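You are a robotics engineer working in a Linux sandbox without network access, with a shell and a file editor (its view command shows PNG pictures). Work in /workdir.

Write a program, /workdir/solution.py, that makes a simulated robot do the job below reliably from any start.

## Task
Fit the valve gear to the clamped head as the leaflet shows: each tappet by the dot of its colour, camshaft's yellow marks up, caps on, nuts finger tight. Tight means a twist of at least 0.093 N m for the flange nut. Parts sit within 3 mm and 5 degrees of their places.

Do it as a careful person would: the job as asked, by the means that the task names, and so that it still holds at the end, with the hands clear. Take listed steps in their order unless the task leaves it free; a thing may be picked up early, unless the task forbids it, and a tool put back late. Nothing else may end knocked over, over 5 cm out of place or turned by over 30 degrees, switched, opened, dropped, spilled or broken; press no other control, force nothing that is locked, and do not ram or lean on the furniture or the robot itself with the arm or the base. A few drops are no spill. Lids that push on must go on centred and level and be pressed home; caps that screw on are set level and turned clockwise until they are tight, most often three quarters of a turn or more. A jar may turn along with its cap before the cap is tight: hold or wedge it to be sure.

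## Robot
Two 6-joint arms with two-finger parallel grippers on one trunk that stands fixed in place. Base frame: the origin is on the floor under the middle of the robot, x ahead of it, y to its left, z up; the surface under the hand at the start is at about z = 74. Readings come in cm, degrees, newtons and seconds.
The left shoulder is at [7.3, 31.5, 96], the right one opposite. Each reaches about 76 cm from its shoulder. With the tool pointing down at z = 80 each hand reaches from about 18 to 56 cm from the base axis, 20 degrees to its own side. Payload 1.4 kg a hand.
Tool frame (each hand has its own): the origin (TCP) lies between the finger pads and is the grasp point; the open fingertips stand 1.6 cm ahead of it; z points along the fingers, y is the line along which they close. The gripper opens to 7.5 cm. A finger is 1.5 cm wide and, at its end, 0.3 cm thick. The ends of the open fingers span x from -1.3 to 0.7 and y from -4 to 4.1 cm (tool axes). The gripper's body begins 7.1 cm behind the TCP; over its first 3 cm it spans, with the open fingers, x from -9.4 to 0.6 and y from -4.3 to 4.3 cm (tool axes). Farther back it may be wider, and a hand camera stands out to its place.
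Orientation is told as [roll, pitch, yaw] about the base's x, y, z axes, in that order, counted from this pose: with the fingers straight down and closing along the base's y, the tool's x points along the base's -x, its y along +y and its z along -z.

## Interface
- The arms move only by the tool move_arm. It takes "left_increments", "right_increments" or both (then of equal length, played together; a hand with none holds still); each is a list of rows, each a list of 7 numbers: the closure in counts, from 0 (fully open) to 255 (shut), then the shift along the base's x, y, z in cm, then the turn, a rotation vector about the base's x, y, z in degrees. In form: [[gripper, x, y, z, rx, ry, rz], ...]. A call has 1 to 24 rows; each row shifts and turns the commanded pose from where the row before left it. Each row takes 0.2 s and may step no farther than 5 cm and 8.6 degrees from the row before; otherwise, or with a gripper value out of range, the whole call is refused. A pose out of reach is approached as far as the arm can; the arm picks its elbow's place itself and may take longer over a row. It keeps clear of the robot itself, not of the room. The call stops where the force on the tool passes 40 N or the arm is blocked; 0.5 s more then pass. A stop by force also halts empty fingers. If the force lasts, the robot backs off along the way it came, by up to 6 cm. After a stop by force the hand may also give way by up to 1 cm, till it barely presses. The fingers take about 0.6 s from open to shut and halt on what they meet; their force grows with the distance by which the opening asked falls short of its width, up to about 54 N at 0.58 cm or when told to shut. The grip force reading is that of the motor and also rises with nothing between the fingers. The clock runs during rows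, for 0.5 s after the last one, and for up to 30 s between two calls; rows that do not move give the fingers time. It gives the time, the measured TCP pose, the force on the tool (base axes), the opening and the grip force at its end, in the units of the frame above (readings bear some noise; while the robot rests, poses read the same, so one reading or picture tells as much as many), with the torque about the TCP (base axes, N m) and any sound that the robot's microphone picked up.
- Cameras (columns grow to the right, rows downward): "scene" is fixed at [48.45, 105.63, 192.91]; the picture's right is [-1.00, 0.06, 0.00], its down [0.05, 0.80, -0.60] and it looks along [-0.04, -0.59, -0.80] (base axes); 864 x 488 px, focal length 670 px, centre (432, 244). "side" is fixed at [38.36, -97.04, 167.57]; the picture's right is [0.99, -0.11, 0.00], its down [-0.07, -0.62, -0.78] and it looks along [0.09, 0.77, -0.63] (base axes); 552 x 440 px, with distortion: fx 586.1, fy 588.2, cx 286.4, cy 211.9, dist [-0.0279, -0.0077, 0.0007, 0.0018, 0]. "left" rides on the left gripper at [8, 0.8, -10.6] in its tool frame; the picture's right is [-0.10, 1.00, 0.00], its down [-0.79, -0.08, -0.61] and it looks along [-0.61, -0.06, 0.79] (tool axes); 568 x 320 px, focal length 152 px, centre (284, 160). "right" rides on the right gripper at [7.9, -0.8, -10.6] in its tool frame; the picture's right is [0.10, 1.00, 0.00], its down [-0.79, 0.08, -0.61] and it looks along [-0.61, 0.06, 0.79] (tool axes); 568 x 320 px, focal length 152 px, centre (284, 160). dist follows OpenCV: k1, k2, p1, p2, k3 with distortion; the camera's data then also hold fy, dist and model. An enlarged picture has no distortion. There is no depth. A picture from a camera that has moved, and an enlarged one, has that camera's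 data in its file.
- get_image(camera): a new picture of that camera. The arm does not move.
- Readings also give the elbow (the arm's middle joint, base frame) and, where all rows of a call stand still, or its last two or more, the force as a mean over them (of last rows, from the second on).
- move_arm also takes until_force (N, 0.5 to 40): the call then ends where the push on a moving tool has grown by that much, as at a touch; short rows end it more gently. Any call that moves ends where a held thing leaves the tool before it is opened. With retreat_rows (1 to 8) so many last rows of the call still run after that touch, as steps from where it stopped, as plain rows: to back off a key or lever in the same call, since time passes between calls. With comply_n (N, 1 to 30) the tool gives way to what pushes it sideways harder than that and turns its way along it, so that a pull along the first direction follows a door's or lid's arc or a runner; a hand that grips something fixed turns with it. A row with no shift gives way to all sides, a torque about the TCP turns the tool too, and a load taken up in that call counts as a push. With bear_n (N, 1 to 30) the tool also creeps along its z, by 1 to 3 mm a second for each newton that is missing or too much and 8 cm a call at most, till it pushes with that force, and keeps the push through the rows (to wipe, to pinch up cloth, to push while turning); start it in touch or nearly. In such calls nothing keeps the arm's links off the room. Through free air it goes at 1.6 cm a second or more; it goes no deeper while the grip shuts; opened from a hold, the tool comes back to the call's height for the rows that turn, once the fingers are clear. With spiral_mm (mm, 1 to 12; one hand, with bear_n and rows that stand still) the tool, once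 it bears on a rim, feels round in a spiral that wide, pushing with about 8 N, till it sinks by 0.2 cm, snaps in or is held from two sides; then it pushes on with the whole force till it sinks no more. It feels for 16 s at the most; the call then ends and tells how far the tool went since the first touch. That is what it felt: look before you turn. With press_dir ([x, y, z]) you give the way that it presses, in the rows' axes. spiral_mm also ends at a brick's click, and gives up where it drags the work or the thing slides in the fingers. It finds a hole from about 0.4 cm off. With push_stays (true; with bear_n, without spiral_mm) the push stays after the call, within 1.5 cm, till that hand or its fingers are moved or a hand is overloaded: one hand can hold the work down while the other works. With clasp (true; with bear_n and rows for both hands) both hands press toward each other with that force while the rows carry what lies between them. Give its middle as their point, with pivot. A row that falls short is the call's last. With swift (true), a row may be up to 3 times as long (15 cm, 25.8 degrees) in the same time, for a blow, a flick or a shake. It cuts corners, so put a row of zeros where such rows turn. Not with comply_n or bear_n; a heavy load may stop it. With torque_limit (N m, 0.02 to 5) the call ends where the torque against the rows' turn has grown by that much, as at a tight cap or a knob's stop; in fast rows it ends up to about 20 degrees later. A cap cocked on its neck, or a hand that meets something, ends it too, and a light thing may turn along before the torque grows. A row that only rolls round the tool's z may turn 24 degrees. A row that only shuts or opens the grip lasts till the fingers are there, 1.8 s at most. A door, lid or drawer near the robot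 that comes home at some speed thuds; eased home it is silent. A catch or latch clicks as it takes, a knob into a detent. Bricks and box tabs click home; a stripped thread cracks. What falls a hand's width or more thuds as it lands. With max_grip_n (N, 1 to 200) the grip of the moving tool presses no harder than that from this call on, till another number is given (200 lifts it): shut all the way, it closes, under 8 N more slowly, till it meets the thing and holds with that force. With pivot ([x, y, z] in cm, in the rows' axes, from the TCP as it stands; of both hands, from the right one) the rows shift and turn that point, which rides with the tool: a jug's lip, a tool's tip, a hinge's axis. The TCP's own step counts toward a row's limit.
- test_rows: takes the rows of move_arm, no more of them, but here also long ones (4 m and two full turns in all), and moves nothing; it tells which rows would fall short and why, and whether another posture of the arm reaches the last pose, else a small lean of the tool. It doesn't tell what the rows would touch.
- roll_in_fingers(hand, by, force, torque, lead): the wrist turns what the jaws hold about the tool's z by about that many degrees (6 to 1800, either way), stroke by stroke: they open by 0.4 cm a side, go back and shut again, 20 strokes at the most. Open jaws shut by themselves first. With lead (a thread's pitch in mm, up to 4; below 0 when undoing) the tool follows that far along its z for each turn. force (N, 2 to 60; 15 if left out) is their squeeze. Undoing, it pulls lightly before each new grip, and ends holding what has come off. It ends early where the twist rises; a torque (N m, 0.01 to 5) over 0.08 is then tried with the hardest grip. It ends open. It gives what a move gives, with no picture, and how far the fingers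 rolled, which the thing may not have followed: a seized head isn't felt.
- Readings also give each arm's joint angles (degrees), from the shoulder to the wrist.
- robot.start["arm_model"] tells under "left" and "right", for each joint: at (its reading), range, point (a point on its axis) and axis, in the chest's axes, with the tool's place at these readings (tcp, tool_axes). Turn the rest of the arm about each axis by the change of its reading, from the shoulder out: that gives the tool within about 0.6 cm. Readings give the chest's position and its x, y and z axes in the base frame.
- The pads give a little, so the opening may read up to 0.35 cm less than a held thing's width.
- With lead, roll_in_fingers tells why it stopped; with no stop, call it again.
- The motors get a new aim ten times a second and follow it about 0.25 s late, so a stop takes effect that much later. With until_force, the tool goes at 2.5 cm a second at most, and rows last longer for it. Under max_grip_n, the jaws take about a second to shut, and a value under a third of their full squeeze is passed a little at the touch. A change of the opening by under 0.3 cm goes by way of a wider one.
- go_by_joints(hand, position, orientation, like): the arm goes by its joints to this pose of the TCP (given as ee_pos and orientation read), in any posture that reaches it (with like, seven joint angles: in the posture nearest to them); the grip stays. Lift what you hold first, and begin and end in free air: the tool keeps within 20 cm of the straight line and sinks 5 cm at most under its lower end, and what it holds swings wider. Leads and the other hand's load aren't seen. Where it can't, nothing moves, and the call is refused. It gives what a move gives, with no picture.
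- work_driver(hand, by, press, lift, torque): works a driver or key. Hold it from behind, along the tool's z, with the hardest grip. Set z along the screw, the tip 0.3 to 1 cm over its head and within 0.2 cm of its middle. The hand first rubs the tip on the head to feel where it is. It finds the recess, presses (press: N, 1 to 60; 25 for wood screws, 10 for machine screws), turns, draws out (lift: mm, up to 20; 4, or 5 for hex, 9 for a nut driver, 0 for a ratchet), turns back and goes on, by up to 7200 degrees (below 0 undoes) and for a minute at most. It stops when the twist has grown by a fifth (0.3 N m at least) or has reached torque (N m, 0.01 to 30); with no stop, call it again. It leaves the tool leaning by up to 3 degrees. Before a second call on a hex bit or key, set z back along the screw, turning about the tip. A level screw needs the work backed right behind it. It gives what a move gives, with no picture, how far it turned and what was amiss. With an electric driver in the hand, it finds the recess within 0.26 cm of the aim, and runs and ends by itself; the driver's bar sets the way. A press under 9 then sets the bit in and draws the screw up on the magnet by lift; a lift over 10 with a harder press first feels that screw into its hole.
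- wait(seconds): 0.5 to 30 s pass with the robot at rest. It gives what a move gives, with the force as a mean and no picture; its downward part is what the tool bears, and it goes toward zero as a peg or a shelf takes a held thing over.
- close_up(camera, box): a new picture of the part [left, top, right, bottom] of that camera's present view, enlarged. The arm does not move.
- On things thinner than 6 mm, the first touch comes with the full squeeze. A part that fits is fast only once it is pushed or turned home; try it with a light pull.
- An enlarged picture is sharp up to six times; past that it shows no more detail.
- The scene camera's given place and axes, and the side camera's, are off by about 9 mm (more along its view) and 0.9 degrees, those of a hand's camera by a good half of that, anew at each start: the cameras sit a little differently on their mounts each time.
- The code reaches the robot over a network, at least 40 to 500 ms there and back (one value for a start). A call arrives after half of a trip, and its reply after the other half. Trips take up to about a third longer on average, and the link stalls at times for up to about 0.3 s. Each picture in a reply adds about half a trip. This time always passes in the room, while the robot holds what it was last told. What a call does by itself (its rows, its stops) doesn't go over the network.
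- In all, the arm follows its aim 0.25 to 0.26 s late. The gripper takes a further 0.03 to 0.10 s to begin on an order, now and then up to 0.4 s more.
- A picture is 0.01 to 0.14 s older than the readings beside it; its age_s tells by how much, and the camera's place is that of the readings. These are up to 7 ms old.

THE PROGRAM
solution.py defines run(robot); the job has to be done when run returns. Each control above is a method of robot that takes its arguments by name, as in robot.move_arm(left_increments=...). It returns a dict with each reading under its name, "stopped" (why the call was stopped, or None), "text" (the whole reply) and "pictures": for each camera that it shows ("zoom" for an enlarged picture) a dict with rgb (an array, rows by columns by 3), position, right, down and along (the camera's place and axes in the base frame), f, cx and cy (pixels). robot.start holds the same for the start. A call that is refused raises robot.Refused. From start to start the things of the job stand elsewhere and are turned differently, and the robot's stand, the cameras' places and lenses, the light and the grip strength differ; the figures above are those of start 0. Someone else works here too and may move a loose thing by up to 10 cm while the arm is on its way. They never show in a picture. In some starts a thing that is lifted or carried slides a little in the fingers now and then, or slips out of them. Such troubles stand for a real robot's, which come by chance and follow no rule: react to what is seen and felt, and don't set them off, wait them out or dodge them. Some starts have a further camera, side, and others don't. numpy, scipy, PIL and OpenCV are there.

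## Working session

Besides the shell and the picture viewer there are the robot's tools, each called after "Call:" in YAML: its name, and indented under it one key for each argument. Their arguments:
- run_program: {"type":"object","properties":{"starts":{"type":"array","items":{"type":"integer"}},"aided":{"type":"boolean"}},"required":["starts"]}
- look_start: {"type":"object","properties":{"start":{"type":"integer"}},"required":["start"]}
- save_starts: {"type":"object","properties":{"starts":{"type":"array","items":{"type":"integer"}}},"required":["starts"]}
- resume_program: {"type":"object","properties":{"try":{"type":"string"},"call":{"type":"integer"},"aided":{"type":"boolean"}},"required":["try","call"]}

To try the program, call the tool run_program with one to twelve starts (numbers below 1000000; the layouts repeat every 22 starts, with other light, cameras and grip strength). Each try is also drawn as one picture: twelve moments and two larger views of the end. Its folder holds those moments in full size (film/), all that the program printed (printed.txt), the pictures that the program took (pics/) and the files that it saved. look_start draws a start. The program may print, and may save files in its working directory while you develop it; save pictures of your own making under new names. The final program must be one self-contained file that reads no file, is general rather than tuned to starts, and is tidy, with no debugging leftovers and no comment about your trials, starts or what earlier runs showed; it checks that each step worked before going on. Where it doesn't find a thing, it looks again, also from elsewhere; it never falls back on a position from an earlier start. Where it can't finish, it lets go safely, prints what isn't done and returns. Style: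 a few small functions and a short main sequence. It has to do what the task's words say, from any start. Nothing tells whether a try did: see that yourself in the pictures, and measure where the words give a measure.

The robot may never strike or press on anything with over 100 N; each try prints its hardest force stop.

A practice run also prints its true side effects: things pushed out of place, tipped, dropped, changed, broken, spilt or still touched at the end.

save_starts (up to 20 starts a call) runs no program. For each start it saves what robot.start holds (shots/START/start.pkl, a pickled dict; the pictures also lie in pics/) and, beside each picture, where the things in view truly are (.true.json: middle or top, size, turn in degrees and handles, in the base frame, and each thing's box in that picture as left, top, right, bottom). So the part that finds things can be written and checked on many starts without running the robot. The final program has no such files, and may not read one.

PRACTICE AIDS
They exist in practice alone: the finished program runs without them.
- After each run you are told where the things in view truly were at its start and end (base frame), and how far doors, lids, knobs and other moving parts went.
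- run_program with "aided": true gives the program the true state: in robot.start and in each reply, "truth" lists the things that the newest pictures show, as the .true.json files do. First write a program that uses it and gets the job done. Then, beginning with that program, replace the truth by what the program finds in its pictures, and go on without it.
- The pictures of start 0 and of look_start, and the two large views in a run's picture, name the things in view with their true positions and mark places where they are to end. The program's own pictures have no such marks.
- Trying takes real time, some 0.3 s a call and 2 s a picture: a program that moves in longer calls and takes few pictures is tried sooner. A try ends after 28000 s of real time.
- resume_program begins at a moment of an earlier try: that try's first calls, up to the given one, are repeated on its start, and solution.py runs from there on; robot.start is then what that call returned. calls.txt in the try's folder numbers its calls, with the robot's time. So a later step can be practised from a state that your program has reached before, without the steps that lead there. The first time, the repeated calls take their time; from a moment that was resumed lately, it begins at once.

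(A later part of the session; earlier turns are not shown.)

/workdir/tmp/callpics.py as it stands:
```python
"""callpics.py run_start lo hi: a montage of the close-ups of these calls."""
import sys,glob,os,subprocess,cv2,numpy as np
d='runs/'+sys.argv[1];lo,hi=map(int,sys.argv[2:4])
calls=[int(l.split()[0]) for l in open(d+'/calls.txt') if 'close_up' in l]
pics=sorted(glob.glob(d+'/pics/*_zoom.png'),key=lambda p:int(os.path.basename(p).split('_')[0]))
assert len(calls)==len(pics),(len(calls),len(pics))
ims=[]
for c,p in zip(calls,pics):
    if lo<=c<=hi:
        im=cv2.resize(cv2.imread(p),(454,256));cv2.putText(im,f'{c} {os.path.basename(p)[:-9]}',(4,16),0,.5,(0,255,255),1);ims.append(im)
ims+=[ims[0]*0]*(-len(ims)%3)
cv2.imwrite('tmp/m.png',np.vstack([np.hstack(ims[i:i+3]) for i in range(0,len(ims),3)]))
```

Call:
run_program:
  starts: [156,157,158,159,160,161,162,163,164,165]

```text
start 156: the program ran to its end; ended at 3248 s after 1938 calls; force stops 0; side effects: none; picture: runs/046_start156/film.png
truly, at the start (base frame, cm): camshaft middle [21.5, -0.7, 77.9], turned -90.0 degrees; silver tappet middle [29.7, 25.0, 75.3], turned -82.0 degrees; black tappet middle [19.3, 32.4, 75.3], turned -162.0 degrees; black tappet middle [40.4, 24.4, 75.3], turned -138.0 degrees; silver tappet middle [28.1, 33.7, 75.3], turned -81.0 degrees; silver tappet middle [43.0, 36.6, 75.3], turned -154.0 degrees; black tappet middle [23.9, 25.6, 75.3], turned 142.0 degrees; black tappet middle [44.2, 43.7, 75.3], turned 27.0 degrees; silver tappet middle [49.1, 24.8, 75.3], turned 94.0 degrees; camshaft cap middle [50.1, -25.0, 75.0], turned -127.0 degrees; camshaft cap middle [53.6, -38.2, 75.0], turned -107.0 degrees; camshaft cap middle [51.5, -50.8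, 75.0], turned -2.0 degrees; flange nut middle [27.0, -27.3, 74.7], turned 50.0 degrees; flange nut middle [35.6, -27.4, 74.7], turned 30.0 degrees; flange nut middle [18.9, -33.6, 74.7], turned 18.0 degrees; flange nut middle [43.4, -37.5, 74.7], turned 89.0 degrees
truly, at the end (base frame, cm): camshaft middle [38.5, -0.7, 85.0], turned -90.0 degrees; silver tappet middle [38.5, 16.0, 81.7], turned 68.0 degrees; black tappet middle [38.5, 11.9, 81.7], turned 68.0 degrees; black tappet middle [38.5, 6.7, 81.7], turned -178.0 degrees; silver tappet middle [38.5, 2.6, 81.7], turned -21.0 degrees; silver tappet middle [38.5, -16.0, 81.7], turned -174.0 degrees; black tappet middle [38.5, -6.7, 81.7], turned -178.0 degrees; black tappet middle [38.5, -11.9, 81.7], turned -37.0 degrees; silver tappet middle [38.5, -2.6, 81.7], turned -66.0 degrees; camshaft cap middle [38.5, 19.5, 86.0], turned 91.0 degrees; camshaft cap middle [38.5, 0.0, 86.0], turned -90.0 degrees; camshaft cap middle [38.5, -19.4, 86.0], turned 90.0 degrees; flange nut middle [35.8, -19.5, 87.6], turned 179.0 degrees; flange nut middle [41.2, 19.5, 87.6], turned -20.0 degrees; flange nut middle [35.8, 19.5, 87.6], turned -140.0 degrees; flange nut middle [35.8, 0.0, 87.6], turned -160.0 degrees
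black tappet at x = 0, y = -11.9: it wasn't where it had been seen
nut at x = -2.7, y = 0: the fingers didn't close on it properly
nut at x = -2.7, y = 19.5: stopped in row 10 (right hand): the held thing left the tool; the commanded pose is now the measured one
The valve gear is fitted.

start 157: the program ran to its end; ended at 646 s after 372 calls; force stops 0; side effects: none; picture: runs/046_start157/film.png
truly, at the start (base frame, cm): camshaft middle [26.5, -25.7, 77.9], turned -90.0 degrees; silver tappet middle [20.2, -10.4, 75.3], turned 142.0 degrees; black tappet middle [28.6, 8.3, 75.3], turned -95.0 degrees; black tappet middle [43.4, 0.8, 75.3], turned -85.0 degrees; silver tappet middle [22.2, 9.9, 75.3], turned 74.0 degrees; silver tappet middle [46.9, 9.3, 75.3], turned -174.0 degrees; black tappet middle [35.4, -0.5, 75.3], turned -87.0 degrees; black tappet middle [51.4, 4.3, 75.3], turned 81.0 degrees; silver tappet middle [53.8, -8.7, 75.3], turned 177.0 degrees; camshaft cap middle [62.5, -45.1, 75.0], turned -109.0 degrees; camshaft cap middle [53.5, -57.0, 75.0], turned -102.0 degrees; camshaft cap middle [47.2, -72.8, 75.0], turned 152.0 degrees; flange nut middle [41.8, -50.6, 74.7], turned -66.0 degrees; flange nut middle [34.8, -51.4, 74.7], turned -89.0 degrees; flange nut middle [38.6, -62.1, 74.7], turned -129.0 degrees; flange nut middle [32.9, -59.8, 74.7], turned 156.0 degrees
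truly, at the end (base frame, cm): camshaft middle [26.5, -25.7, 77.9], turned -90.0 degrees; silver tappet middle [20.2, -10.4, 75.3], turned 142.0 degrees; black tappet middle [43.5, -36.9, 81.7], turned -145.0 degrees; black tappet middle [43.5, -18.3, 81.7], turned -105.0 degrees; silver tappet middle [43.5, -41.0, 81.7], turned 64.0 degrees; silver tappet middle [46.9, 9.3, 75.3], turned -174.0 degrees; black tappet middle [43.5, -31.7, 81.7], turned -156.0 degrees; black tappet middle [43.5, -13.1, 81.7], turned 72.0 degrees; silver tappet middle [53.8, -8.7, 75.3], turned 177.0 degrees; camshaft cap middle [62.5, -45.1, 75.0], turned -109.0 degrees; camshaft cap middle [53.5, -57.0, 75.0], turned -102.0 degrees; camshaft cap middle [47.2, -72.8, 75.0], turned 152.0 degrees; flange nut middle [41.8, -50.6, 74.7], turned -66.0 degrees; flange nut middle [34.8, -51.4, 74.7], turned -89.0 degrees; flange nut middle [38.6, -62.1, 74.7], turned -129.0 degrees; flange nut middle [32.9, -59.8, 74.7], turned 156.0 degrees
black tappet at x = 0, y = -6.7: it wasn't where it had been seen
silver tappet at x = 0, y = -2.6: something was in the hand's way
silver tappet at x = 0, y = -2.6: something was in the hand's way
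silver tappet at x = 0, y = -2.6: something was in the hand's way
silver tappet at x = 0, y = -2.6: something was in the hand's way
silver tappet at x = 0, y = -2.6: something was in the hand's way
Not done: silver tappet at x = 0, y = -2.6; silver tappet at x = 0, y = 2.6; silver tappet at x = 0, y = 16; camshaft at x = 0, y = 0; cap at x = 0, y = 0; cap at x = 0, y = -19.5; cap at x = 0, y = 19.5; nut at x = 2.7, y = 0; nut at x = -2.7, y = 0; nut at x = 2.7, y = -19.5; nut at x = -2.7, y = -19.5; nut at x = 2.7, y = 19.5; nut at x = -2.7, y = 19.5

start 158: the program ran to its end; ended at 4093 s after 2234 calls; force stops 0; side effects: none; picture: runs/046_start158/film.png
truly, at the start (base frame, cm): camshaft middle [28.3, 9.1, 76.0], turned -96.0 degrees; silver tappet middle [33.1, 36.5, 75.3], turned -20.0 degrees; black tappet middle [43.4, 50.7, 75.3], turned 46.0 degrees; black tappet middle [52.2, 35.0, 75.3], turned -90.0 degrees; silver tappet middle [50.4, 48.7, 75.3], turned -114.0 degrees; silver tappet middle [52.2, 41.4, 75.3], turned -90.0 degrees; black tappet middle [45.6, 38.2, 75.3], turned 117.0 degrees; black tappet middle [57.6, 42.7, 75.3], turned -67.0 degrees; silver tappet middle [63.2, 35.4, 75.3], turned 170.0 degrees; camshaft cap middle [63.6, -24.3, 75.0], turned 133.0 degrees; camshaft cap middle [57.0, -30.0, 75.0], turned -94.0 degrees; camshaft cap middle [53.6, -42.1, 75.0], turned -179.0 degrees; flange nut middle [43.2, -14.2, 74.7], turned -110.0 degrees; flange nut middle [39.7, -28.5, 74.7], turned 165.0 degrees; flange nut middle [47.0, -30.0, 74.7], turned -63.0 degrees; flange nut middle [38.7, -33.8, 74.7], turned 94.0 degrees
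truly, at the end (base frame, cm): camshaft middle [53.5, 4.4, 85.0], turned -90.0 degrees; silver tappet middle [53.5, 2.4, 81.7], turned 18.0 degrees; black tappet middle [53.5, -1.7, 81.7], turned -63.0 degrees; black tappet middle [53.5, 16.9, 81.7], turned -100.0 degrees; silver tappet middle [53.5, 7.6, 81.7], turned 56.0 degrees; silver tappet middle [53.5, 21.0, 81.7], turned 40.0 degrees; black tappet middle [53.5, 11.7, 81.7], turned 87.0 degrees; black tappet middle [53.5, -6.9, 81.7], turned -118.0 degrees; silver tappet middle [53.5, -11.0, 81.7], turned 110.0 degrees; camshaft cap middle [53.5, 24.5, 86.0], turned -90.0 degrees; camshaft cap middle [53.5, 5.1, 86.0], turned -90.0 degrees; camshaft cap middle [53.5, -14.5, 86.0], turned -90.0 degrees; flange nut middle [56.2, 5.0, 87.6], turned -159.0 degrees; flange nut middle [50.8, 24.5, 87.6], turned 11.0 degrees; flange nut middle [50.8, -14.5, 87.6], turned -110.0 degrees; flange nut middle [50.8, 5.0, 87.6], turned 30.0 degrees
silver tappet at x = 0, y = -2.6: it wasn't where it had been seen
camshaft at x = 0, y = 0: it stood differently from how it had seemed
The valve gear is fitted.

start 159: the program ran to its end; ended at 3593 s after 2029 calls; force stops 0; side effects: none; picture: runs/046_start159/film.png
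truly, at the start (base frame, cm): camshaft middle [26.5, 4.3, 77.9], turned -90.0 degrees; silver tappet middle [24.1, 32.1, 75.3], turned 28.0 degrees; black tappet middle [30.9, 46.8, 75.3], turned 34.0 degrees; black tappet middle [44.7, 38.2, 75.3], turned 73.0 degrees; silver tappet middle [32.2, 40.4, 75.3], turned -80.0 degrees; silver tappet middle [54.1, 48.8, 75.3], turned -156.0 degrees; black tappet middle [30.5, 31.4, 75.3], turned -98.0 degrees; black tappet middle [67.9, 33.2, 75.3], turned 131.0 degrees; silver tappet middle [53.3, 34.3, 75.3], turned 73.0 degrees; camshaft cap middle [49.5, -25.1, 75.0], turned -74.0 degrees; camshaft cap middle [47.7, -36.4, 75.0], turned -76.0 degrees; camshaft cap middle [59.8, -40.0, 75.0], turned 120.0 degrees; flange nut middle [21.6, -20.3, 74.7], turned -173.0 degrees; flange nut middle [37.5, -26.8, 74.7], turned -116.0 degrees; flange nut middle [32.9, -17.5, 74.7], turned -8.0 degrees; flange nut middle [33.3, -30.4, 74.7], turned -164.0 degrees
truly, at the end (base frame, cm): camshaft middle [43.5, 4.3, 85.0], turned -90.0 degrees; silver tappet middle [43.5, 7.6, 81.7], turned 68.0 degrees; black tappet middle [43.5, -1.7, 81.7], turned -117.0 degrees; black tappet middle [43.5, -6.9, 81.7], turned 61.0 degrees; silver tappet middle [43.5, 2.4, 81.7], turned -170.0 degrees; silver tappet middle [43.5, -11.0, 81.7], turned 65.0 degrees; black tappet middle [43.5, 11.7, 81.7], turned -58.0 degrees; black tappet middle [43.5, 16.9, 81.7], turned 161.0 degrees; silver tappet middle [43.5, 21.0, 81.7], turned -119.0 degrees; camshaft cap middle [43.5, 5.0, 86.0], turned -91.0 degrees; camshaft cap middle [43.5, -14.6, 86.0], turned -90.0 degrees; camshaft cap middle [43.5, 24.5, 86.0], turned -90.0 degrees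; flange nut middle [46.2, 24.5, 87.6], turned -86.0 degrees; flange nut middle [40.8, 5.0, 87.6], turned -1.0 degrees; flange nut middle [40.8, 24.5, 87.6], turned 101.0 degrees; flange nut middle [40.8, -14.5, 87.6], turned -95.0 degrees
silver tappet at x = 0, y = -16: stopped in row 8 (left hand): the held thing left the tool; the commanded pose is now the measured one
silver tappet at x = 0, y = 16: there was no free way
cap at x = 0, y = 19.5: something was in the hand's way
cap at x = 0, y = 19.5: it wasn't where it had been seen
cap at x = 0, y = 19.5: none was found
cap at x = 0, y = 19.5: something was in the hand's way
cap at x = 0, y = 19.5: it wasn't where it had been seen
The valve gear is fitted.

start 160: the program ran to its end; ended at 3101 s after 1804 calls; force stops 0; side effects: none; picture: runs/046_start160/film.png
truly, at the start (base frame, cm): camshaft middle [36.5, -0.7, 77.9], turned -90.0 degrees; silver tappet middle [39.5, 25.9, 75.3], turned 163.0 degrees; black tappet middle [39.2, 42.0, 75.3], turned 112.0 degrees; black tappet middle [60.0, 26.4, 75.3], turned 111.0 degrees; silver tappet middle [55.3, 35.7, 75.3], turned 41.0 degrees; silver tappet middle [49.6, 45.0, 75.3], turned 152.0 degrees; black tappet middle [48.9, 33.9, 75.3], turned 24.0 degrees; black tappet middle [61.2, 46.0, 75.3], turned 143.0 degrees; silver tappet middle [66.1, 37.0, 75.3], turned 25.0 degrees; camshaft cap middle [63.6, -26.1, 75.0], turned -24.0 degrees; camshaft cap middle [66.0, -36.2, 75.0], turned 113.0 degrees; camshaft cap middle [55.7, -41.8, 75.0], turned 110.0 degrees; flange nut middle [31.5, -16.3, 74.7], turned -84.0 degrees; flange nut middle [37.9, -28.7, 74.7], turned -96.0 degrees; flange nut middle [41.0, -36.5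, 74.7], turned -22.0 degrees; flange nut middle [58.7, -34.4, 74.7], turned 11.0 degrees
truly, at the end (base frame, cm): camshaft middle [53.5, -0.8, 85.0], turned -90.0 degrees; silver tappet middle [53.5, -16.0, 81.7], turned 62.0 degrees; black tappet middle [53.5, 6.7, 81.7], turned -8.0 degrees; black tappet middle [53.5, 11.9, 81.7], turned -119.0 degrees; silver tappet middle [53.5, 2.6, 81.7], turned -149.0 degrees; silver tappet middle [53.5, -2.6, 81.7], turned -147.0 degrees; black tappet middle [53.5, -6.7, 81.7], turned -66.0 degrees; black tappet middle [53.5, -11.9, 81.7], turned 87.0 degrees; silver tappet middle [53.5, 16.0, 81.7], turned 25.0 degrees; camshaft cap middle [53.5, 19.5, 86.0], turned 90.0 degrees; camshaft cap middle [53.5, -19.5, 86.0], turned 90.0 degrees; camshaft cap middle [53.5, 0.0, 86.0], turned 89.0 degrees; flange nut middle [56.2, 0.0, 87.6], turned -40.0 degrees; flange nut middle [56.2, 19.5, 87.6], turned -49.0 degrees; flange nut middle [50.8, -19.5, 87.6], turned -32.0 degrees; flange nut middle [56.2, -19.5, 87.6], turned 30.0 degrees
The valve gear is fitted.

start 161: the program ran to its end; ended at 3628 s after 2101 calls; force stops 0; side effects: none; picture: runs/046_start161/film.png
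truly, at the start (base frame, cm): camshaft middle [36.5, 4.3, 77.9], turned -90.0 degrees; silver tappet middle [32.2, 37.4, 75.3], turned -98.0 degrees; black tappet middle [40.8, 31.1, 75.3], turned -87.0 degrees; black tappet middle [65.4, 16.8, 75.3], turned 53.0 degrees; silver tappet middle [34.1, 44.7, 75.3], turned -89.0 degrees; silver tappet middle [53.1, 49.6, 75.3], turned -121.0 degrees; black tappet middle [41.4, 40.0, 75.3], turned -121.0 degrees; black tappet middle [71.7, 39.5, 75.3], turned -157.0 degrees; silver tappet middle [64.2, 29.8, 75.3], turned -13.0 degrees; camshaft cap middle [61.1, -22.4, 75.0], turned -56.0 degrees; camshaft cap middle [66.7, -33.7, 75.0], turned -24.0 degrees; camshaft cap middle [56.3, -42.5, 75.0], turned 142.0 degrees; flange nut middle [41.9, -16.9, 74.7], turned 18.0 degrees; flange nut middle [37.9, -22.8, 74.7], turned -90.0 degrees; flange nut middle [45.4, -25.0, 74.7], turned -132.0 degrees; flange nut middle [50.5, -33.8, 74.7], turned -135.0 degrees
truly, at the end (base frame, cm): camshaft middle [53.5, 4.3, 85.0], turned -90.0 degrees; silver tappet middle [53.5, 7.6, 81.7], turned -104.0 degrees; black tappet middle [53.5, -1.7, 81.7], turned -148.0 degrees; black tappet middle [53.5, 16.9, 81.7], turned 12.0 degrees; silver tappet middle [53.5, 2.4, 81.7], turned -127.0 degrees; silver tappet middle [53.5, -11.0, 81.7], turned 138.0 degrees; black tappet middle [53.5, -6.9, 81.7], turned -111.0 degrees; black tappet middle [53.5, 11.7, 81.7], turned 143.0 degrees; silver tappet middle [53.5, 21.0, 81.7], turned 118.0 degrees; camshaft cap middle [53.5, -14.5, 86.0], turned -89.0 degrees; camshaft cap middle [53.5, 24.5, 86.0], turned -90.0 degrees; camshaft cap middle [53.5, 5.1, 86.0], turned 90.0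 degrees; flange nut middle [50.8, 5.0, 87.6], turned 51.0 degrees; flange nut middle [56.2, 5.0, 87.6], turned -98.0 degrees; flange nut middle [50.8, -14.5, 87.6], turned -78.0 degrees; flange nut middle [50.8, 24.5, 87.6], turned -136.0 degrees
black tappet at x = 0, y = -6.7: it wasn't where it had been seen
black tappet at x = 0, y = 6.7: it stood differently from how it had seemed
black tappet at x = 0, y = 6.7: it had shifted in the fingers
silver tappet at x = 0, y = 2.6: it slipped
cap at x = 0, y = -19.5: it slipped
nut at x = -2.7, y = 0: the fingers didn't close on it properly
The valve gear is fitted.

start 162: the program ran to its end; ended at 3814 s after 1821 calls; force stops 0; side effects: none; picture: runs/046_start162/film.png
truly, at the start (base frame, cm): camshaft middle [31.5, -0.7, 77.9], turned -90.0 degrees; silver tappet middle [31.7, 26.2, 75.3], turned 145.0 degrees; black tappet middle [31.6, 36.2, 75.3], turned 18.0 degrees; black tappet middle [46.9, 26.8, 75.3], turned -106.0 degrees; silver tappet middle [28.7, 44.7, 75.3], turned -150.0 degrees; silver tappet middle [57.5, 38.2, 75.3], turned -67.0 degrees; black tappet middle [50.1, 37.2, 75.3], turned -67.0 degrees; black tappet middle [49.0, 48.5, 75.3], turned -125.0 degrees; silver tappet middle [52.5, 30.7, 75.3], turned -101.0 degrees; camshaft cap middle [62.7, -25.7, 75.0], turned 2.0 degrees; camshaft cap middle [68.3, -35.4, 75.0], turned -78.0 degrees; camshaft cap middle [46.2, -38.6, 75.0], turned 117.0 degrees; flange nut middle [27.8, -28.5, 74.7], turned -69.0 degrees; flange nut middle [34.7, -26.8, 74.7], turned 144.0 degrees; flange nut middle [35.0, -31.8, 74.7], turned 91.0 degrees; flange nut middle [39.6, -33.3, 74.7], turned 41.0 degrees
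truly, at the end (base frame, cm): camshaft middle [48.5, -0.6, 85.0], turned -90.0 degrees; silver tappet middle [48.5, -16.0, 81.7], turned 24.0 degrees; black tappet middle [48.5, 6.7, 81.7], turned 58.0 degrees; black tappet middle [48.5, 11.9, 81.7], turned -120.0 degrees; silver tappet middle [48.5, 2.6, 81.7], turned -180.0 degrees; silver tappet middle [48.5, 16.0, 81.7], turned -157.0 degrees; black tappet middle [48.5, -6.7, 81.7], turned -77.0 degrees; black tappet middle [48.5, -11.9, 81.7], turned 139.0 degrees; silver tappet middle [48.5, -2.6, 81.7], turned 20.0 degrees; camshaft cap middle [48.5, 19.5, 86.0], turned 90.0 degrees; camshaft cap middle [48.5, -19.5, 86.0], turned -91.0 degrees; camshaft cap middle [48.6, 0.0, 86.0], turned 90.0 degrees; flange nut middle [45.8, 19.5, 87.6], turned 103.0 degrees; flange nut middle [51.2, 19.5, 87.6], turned -166.0 degrees; flange nut middle [45.8, -19.5, 87.6], turned -167.0 degrees; flange nut middle [51.2, -19.5, 87.6], turned 113.0 degrees
black tappet at x = 0, y = 11.9: it wasn't where it had been seen
silver tappet at x = 0, y = -2.6: something was in the hand's way
The valve gear is fitted.

start 163: the program ran to its end; ended at 3154 s after 1840 calls; force stops 0; side effects: none; picture: runs/046_start163/film.png
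truly, at the start (base frame, cm): camshaft middle [26.5, -0.7, 77.9], turned -90.0 degrees; silver tappet middle [32.2, 21.1, 75.3], turned 8.0 degrees; black tappet middle [26.1, 43.0, 75.3], turned -89.0 degrees; black tappet middle [40.5, 29.9, 75.3], turned 174.0 degrees; silver tappet middle [37.1, 35.5, 75.3], turned 13.0 degrees; silver tappet middle [45.8, 38.9, 75.3], turned -103.0 degrees; black tappet middle [28.9, 29.2, 75.3], turned -115.0 degrees; black tappet middle [43.3, 46.2, 75.3], turned -38.0 degrees; silver tappet middle [53.7, 37.2, 75.3], turned 123.0 degrees; camshaft cap middle [56.8, -28.5, 75.0], turned -52.0 degrees; camshaft cap middle [60.0, -35.6, 75.0], turned -104.0 degrees; camshaft cap middle [51.1, -50.3, 75.0], turned 68.0 degrees; flange nut middle [44.0, -33.9, 74.7], turned -158.0 degrees; flange nut middle [49.7, -29.9, 74.7], turned 163.0 degrees; flange nut middle [21.8, -35.6, 74.7], turned -85.0 degrees; flange nut middle [28.1, -28.6, 74.7], turned 43.0 degrees
truly, at the end (base frame, cm): camshaft middle [43.5, -0.7, 85.0], turned -90.0 degrees; silver tappet middle [43.5, 16.0, 81.7], turned -41.0 degrees; black tappet middle [43.5, 6.7, 81.7], turned -87.0 degrees; black tappet middle [43.5, -6.7, 81.7], turned 94.0 degrees; silver tappet middle [43.5, 2.6, 81.7], turned 23.0 degrees; silver tappet middle [43.5, -2.6, 81.7], turned 118.0 degrees; black tappet middle [43.5, 11.9, 81.7], turned 118.0 degrees; black tappet middle [43.5, -11.9, 81.7], turned -48.0 degrees; silver tappet middle [43.5, -16.0, 81.7], turned 93.0 degrees; camshaft cap middle [43.5, -19.5, 86.0], turned -91.0 degrees; camshaft cap middle [43.5, 19.5, 86.0], turned 89.0 degrees; camshaft cap middle [43.5, 0.0, 86.0], turned 90.0 degrees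; flange nut middle [40.8, 0.0, 87.6], turned -60.0 degrees; flange nut middle [40.8, -19.5, 87.6], turned -110.0 degrees; flange nut middle [40.8, 19.5, 87.6], turned 34.0 degrees; flange nut middle [46.2, 0.0, 87.6], turned 101.0 degrees
silver tappet at x = 0, y = 16: it wouldn't go in
The valve gear is fitted.

start 164: the program ran to its end; ended at 4429 s after 2178 calls; force stops 0; side effects: none; picture: runs/046_start164/film.png
truly, at the start (base frame, cm): camshaft middle [41.5, -0.7, 77.9], turned -90.0 degrees; silver tappet middle [35.9, 13.9, 75.3], turned 128.0 degrees; black tappet middle [38.7, 32.5, 75.3], turned 177.0 degrees; black tappet middle [55.8, 29.1, 75.3], turned -69.0 degrees; silver tappet middle [50.3, 44.7, 75.3], turned -166.0 degrees; silver tappet middle [43.7, 31.1, 75.3], turned -176.0 degrees; black tappet middle [39.2, 25.4, 75.3], turned -95.0 degrees; black tappet middle [70.6, 39.1, 75.3], turned -67.0 degrees; silver tappet middle [66.9, 23.7, 75.3], turned 139.0 degrees; camshaft cap middle [67.8, -28.1, 75.0], turned -21.0 degrees; camshaft cap middle [72.6, -45.2, 75.0], turned 19.0 degrees; camshaft cap middle [54.6, -52.5, 75.0], turned -84.0 degrees; flange nut middle [43.8, -29.1, 74.7], turned 88.0 degrees; flange nut middle [40.3, -29.7, 74.7], turned -170.0 degrees; flange nut middle [55.8, -26.9, 74.7], turned -34.0 degrees; flange nut middle [45.5, -38.4, 74.7], turned -62.0 degrees
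truly, at the end (base frame, cm): camshaft middle [58.5, -0.7, 85.0], turned -90.0 degrees; silver tappet middle [58.5, -16.0, 81.7], turned 87.0 degrees; black tappet middle [58.5, -11.9, 81.7], turned 127.0 degrees; black tappet middle [58.5, -6.7, 81.7], turned -69.0 degrees; silver tappet middle [58.5, 2.6, 81.7], turned 145.0 degrees; silver tappet middle [58.5, -2.6, 81.7], turned 124.0 degrees; black tappet middle [58.5, 6.7, 81.7], turned -44.0 degrees; black tappet middle [58.5, 11.9, 81.7], turned -101.0 degrees; silver tappet middle [58.5, 16.0, 81.7], turned -180.0 degrees; camshaft cap middle [58.5, -19.5, 86.0], turned -90.0 degrees; camshaft cap middle [58.5, 19.5, 86.0], turned 90.0 degrees; camshaft cap middle [58.5, 0.0, 86.0], turned -90.0 degrees; flange nut middle [55.8, -19.5, 87.6], turned 89.0 degrees; flange nut middle [61.2, 19.5, 87.6], turned -110.0 degrees; flange nut middle [55.8, 19.5, 87.6], turned 70.0 degrees; flange nut middle [61.2, -19.5, 87.6], turned -1.0 degrees
The valve gear is fitted.

start 165: the program ran to its end; ended at 2955 s after 1705 calls; force stops 0; side effects: none; picture: runs/046_start165/film.png
truly, at the start (base frame, cm): camshaft middle [31.5, -20.7, 77.9], turned -90.0 degrees; silver tappet middle [25.6, 3.6, 75.3], turned 38.0 degrees; black tappet middle [34.0, 14.3, 75.3], turned 10.0 degrees; black tappet middle [48.1, 7.8, 75.3], turned -27.0 degrees; silver tappet middle [48.4, 26.0, 75.3], turned 23.0 degrees; silver tappet middle [43.4, 15.5, 75.3], turned 125.0 degrees; black tappet middle [36.6, 8.4, 75.3], turned 171.0 degrees; black tappet middle [52.3, 15.6, 75.3], turned 16.0 degrees; silver tappet middle [58.4, 7.1, 75.3], turned 36.0 degrees; camshaft cap middle [66.8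, -51.5, 75.0], turned 168.0 degrees; camshaft cap middle [57.8, -53.2, 75.0], turned 103.0 degrees; camshaft cap middle [54.7, -59.8, 75.0], turned -82.0 degrees; flange nut middle [47.9, -49.4, 74.7], turned 165.0 degrees; flange nut middle [51.0, -45.7, 74.7], turned -64.0 degrees; flange nut middle [29.4, -54.0, 74.7], turned 175.0 degrees; flange nut middle [41.8, -44.6, 74.7], turned -15.0 degrees
truly, at the end (base frame, cm): camshaft middle [48.5, -20.8, 85.0], turned -90.0 degrees; silver tappet middle [48.5, -36.0, 81.7], turned 28.0 degrees; black tappet middle [48.5, -31.9, 81.7], turned 1.0 degrees; black tappet middle [48.5, -13.3, 81.7], turned -47.0 degrees; silver tappet middle [48.5, -17.4, 81.7], turned -97.0 degrees; silver tappet middle [48.5, -22.6, 81.7], turned 164.0 degrees; black tappet middle [48.5, -26.7, 81.7], turned 117.0 degrees; black tappet middle [48.5, -8.1, 81.7], turned -5.0 degrees; silver tappet middle [48.5, -4.0, 81.7], turned -24.0 degrees; camshaft cap middle [48.5, -0.5, 86.0], turned 90.0 degrees; camshaft cap middle [48.5, -20.0, 86.0], turned 91.0 degrees; camshaft cap middle [48.5, -39.5, 86.0], turned -91.0 degrees; flange nut middle [45.8, -39.5, 87.6], turned -142.0 degrees; flange nut middle [45.8, -0.5, 87.6], turned 61.0 degrees; flange nut middle [45.8, -20.0, 87.6], turned -51.0 degrees; flange nut middle [51.2, -0.5, 87.6], turned -12.0 degrees
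black tappet at x = 0, y = -11.9: it wasn't where it had been seen
The valve gear is fitted.
```

```bash
cd /workdir; cat tmp/forkpics.py; python3 tmp/forkpics.py 046; cp tmp/fork.png tmp/fork046.png; sed -n 290,372p runs/046_start157/calls.txt | cut -c1-150 | head -90; python3 tmp/callpics.py 046_start157 300 372
```

```text
"""forkpics.py run : the best late picture of the fork in each try."""
import sys,glob,json,re,os
sys.path.insert(0,'/workdir/tmp')
from lib import *
from PIL import Image
def pic(f):
    d=json.load(open(f));d['rgb']=np.array(Image.open(f[:-4]+'png').convert('RGB'));return d
tiles=[]
for d in sorted(glob.glob('/workdir/runs/%s_*'%sys.argv[1])):
    fs=sorted(glob.glob(d+'/pics/*.json'),key=lambda f:int(os.path.basename(f).split('_')[0]))
    head=find_head([View(pic(f)) for f in fs if os.path.basename(f).startswith('000_')])
    best=[]
    for f in fs[len(fs)//2:]:
        p=json.load(open(f));R=np.array([p['right'],p['down'],p['along']])
        l=R@(head+(0,-22.3,11.5)-np.array(p['position']))
        if l[2]<1: continue
        u=np.array([p['cx'],p['cy']])+p['f']*l[:2]/l[2]
        s=p['f']/l[2]
        if 1.5*s<u[0]<568-1.5*s and 1.5*s<u[1]<320-1.5*s: best.append((s,f,u))
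    best.sort(key=lambda b:-b[0])
    for s,f,u in best[:1]+best[len(best)//3:len(best)//3+1]:
        im=cv2.imread(f[:-4]+'png');k=320/(8*s)
        t=cv2.warpAffine(im,np.array([[k,0,160-k*u[0]],[0,k,160-k*u[1]]]),(320,320),flags=cv2.INTER_CUBIC)
        cv2.putText(t,d[-7:]+' '+os.path.basename(f)[:4],(3,14),0,.5,(0,255,255));tiles.append(t)
while len(tiles)%6: tiles.append(0*tiles[0])
cv2.imwrite('/workdir/tmp/fork.png',np.vstack([np.hstack(tiles[i:i+6]) for i in range(0,len(tiles),6)]))
290 508.1 s move_arm
291 509.7 s move_arm
292 511.9 s move_arm
293 512.3 s close_up
294 512.9 s close_up
295 515.8 s move_arm
296 520.3 s move_arm
297 520.6 s close_up
298 523.4 s move_arm
299 523.7 s close_up
300 525.7 s move_arm
301 527.3 s move_arm
302 529.0 s move_arm
303 531.1 s move_arm
304 533.6 s move_arm
305 539.3 s move_arm
306 543.1 s move_arm
307 543.5 s close_up
308 544.1 s close_up
309 546.2 s move_arm
310 547.8 s move_arm
311 549.4 s move_arm
312 551.1 s move_arm
313 551.4 s close_up
314 553.2 s move_arm
315 554.9 s move_arm
316 556.5 s move_arm
317 558.1 s move_arm
318 559.7 s move_arm
319 562.5 s move_arm
320 564.3 s move_arm
321 565.9 s move_arm
322 567.1 s move_arm
323 569.6 s move_arm
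324 571.4 s move_arm
325 573.3 s move_arm
326 573.6 s close_up
327 575.7 s move_arm
328 577.4 s move_arm
329 579.0 s move_arm
330 580.6 s move_arm
331 582.6 s move_arm
332 584.7 s move_arm
333 586.3 s move_arm
334 588.5 s move_arm
335 588.9 s close_up
336 589.5 s close_up
337 591.9 s move_arm
338 596.0 s move_arm
339 596.4 s close_up
340 598.1 s move_arm
341 598.4 s close_up
342 599.8 s move_arm
343 602.0 s move_arm
344 604.0 s move_arm
345 605.9 s move_arm
346 606.2 s close_up
347 608.1 s move_arm
348 608.4 s close_up
349 609.7 s move_arm
350 611.9 s move_arm
351 614.0 s move_arm
352 615.7 s move_arm
353 616.1 s close_up
354 618.0 s move_arm
355 618.3 s close_up
356 619.5 s move_arm
357 621.8 s move_arm
358 623.9 s move_arm
359 625.6 s move_arm
360 625.9 s close_up
361 627.6 s move_arm
362 628.0 s close_up
363 629.3 s move_arm
364 631.5 s move_arm
365 633.5 s move_arm
366 635.2 s move_arm
367 635.5 s close_up
368 637.3 s move_arm
369 637.6 s close_up
370 638.9 s move_arm
371 641.2 s move_arm
372 646.1 s move_arm
```

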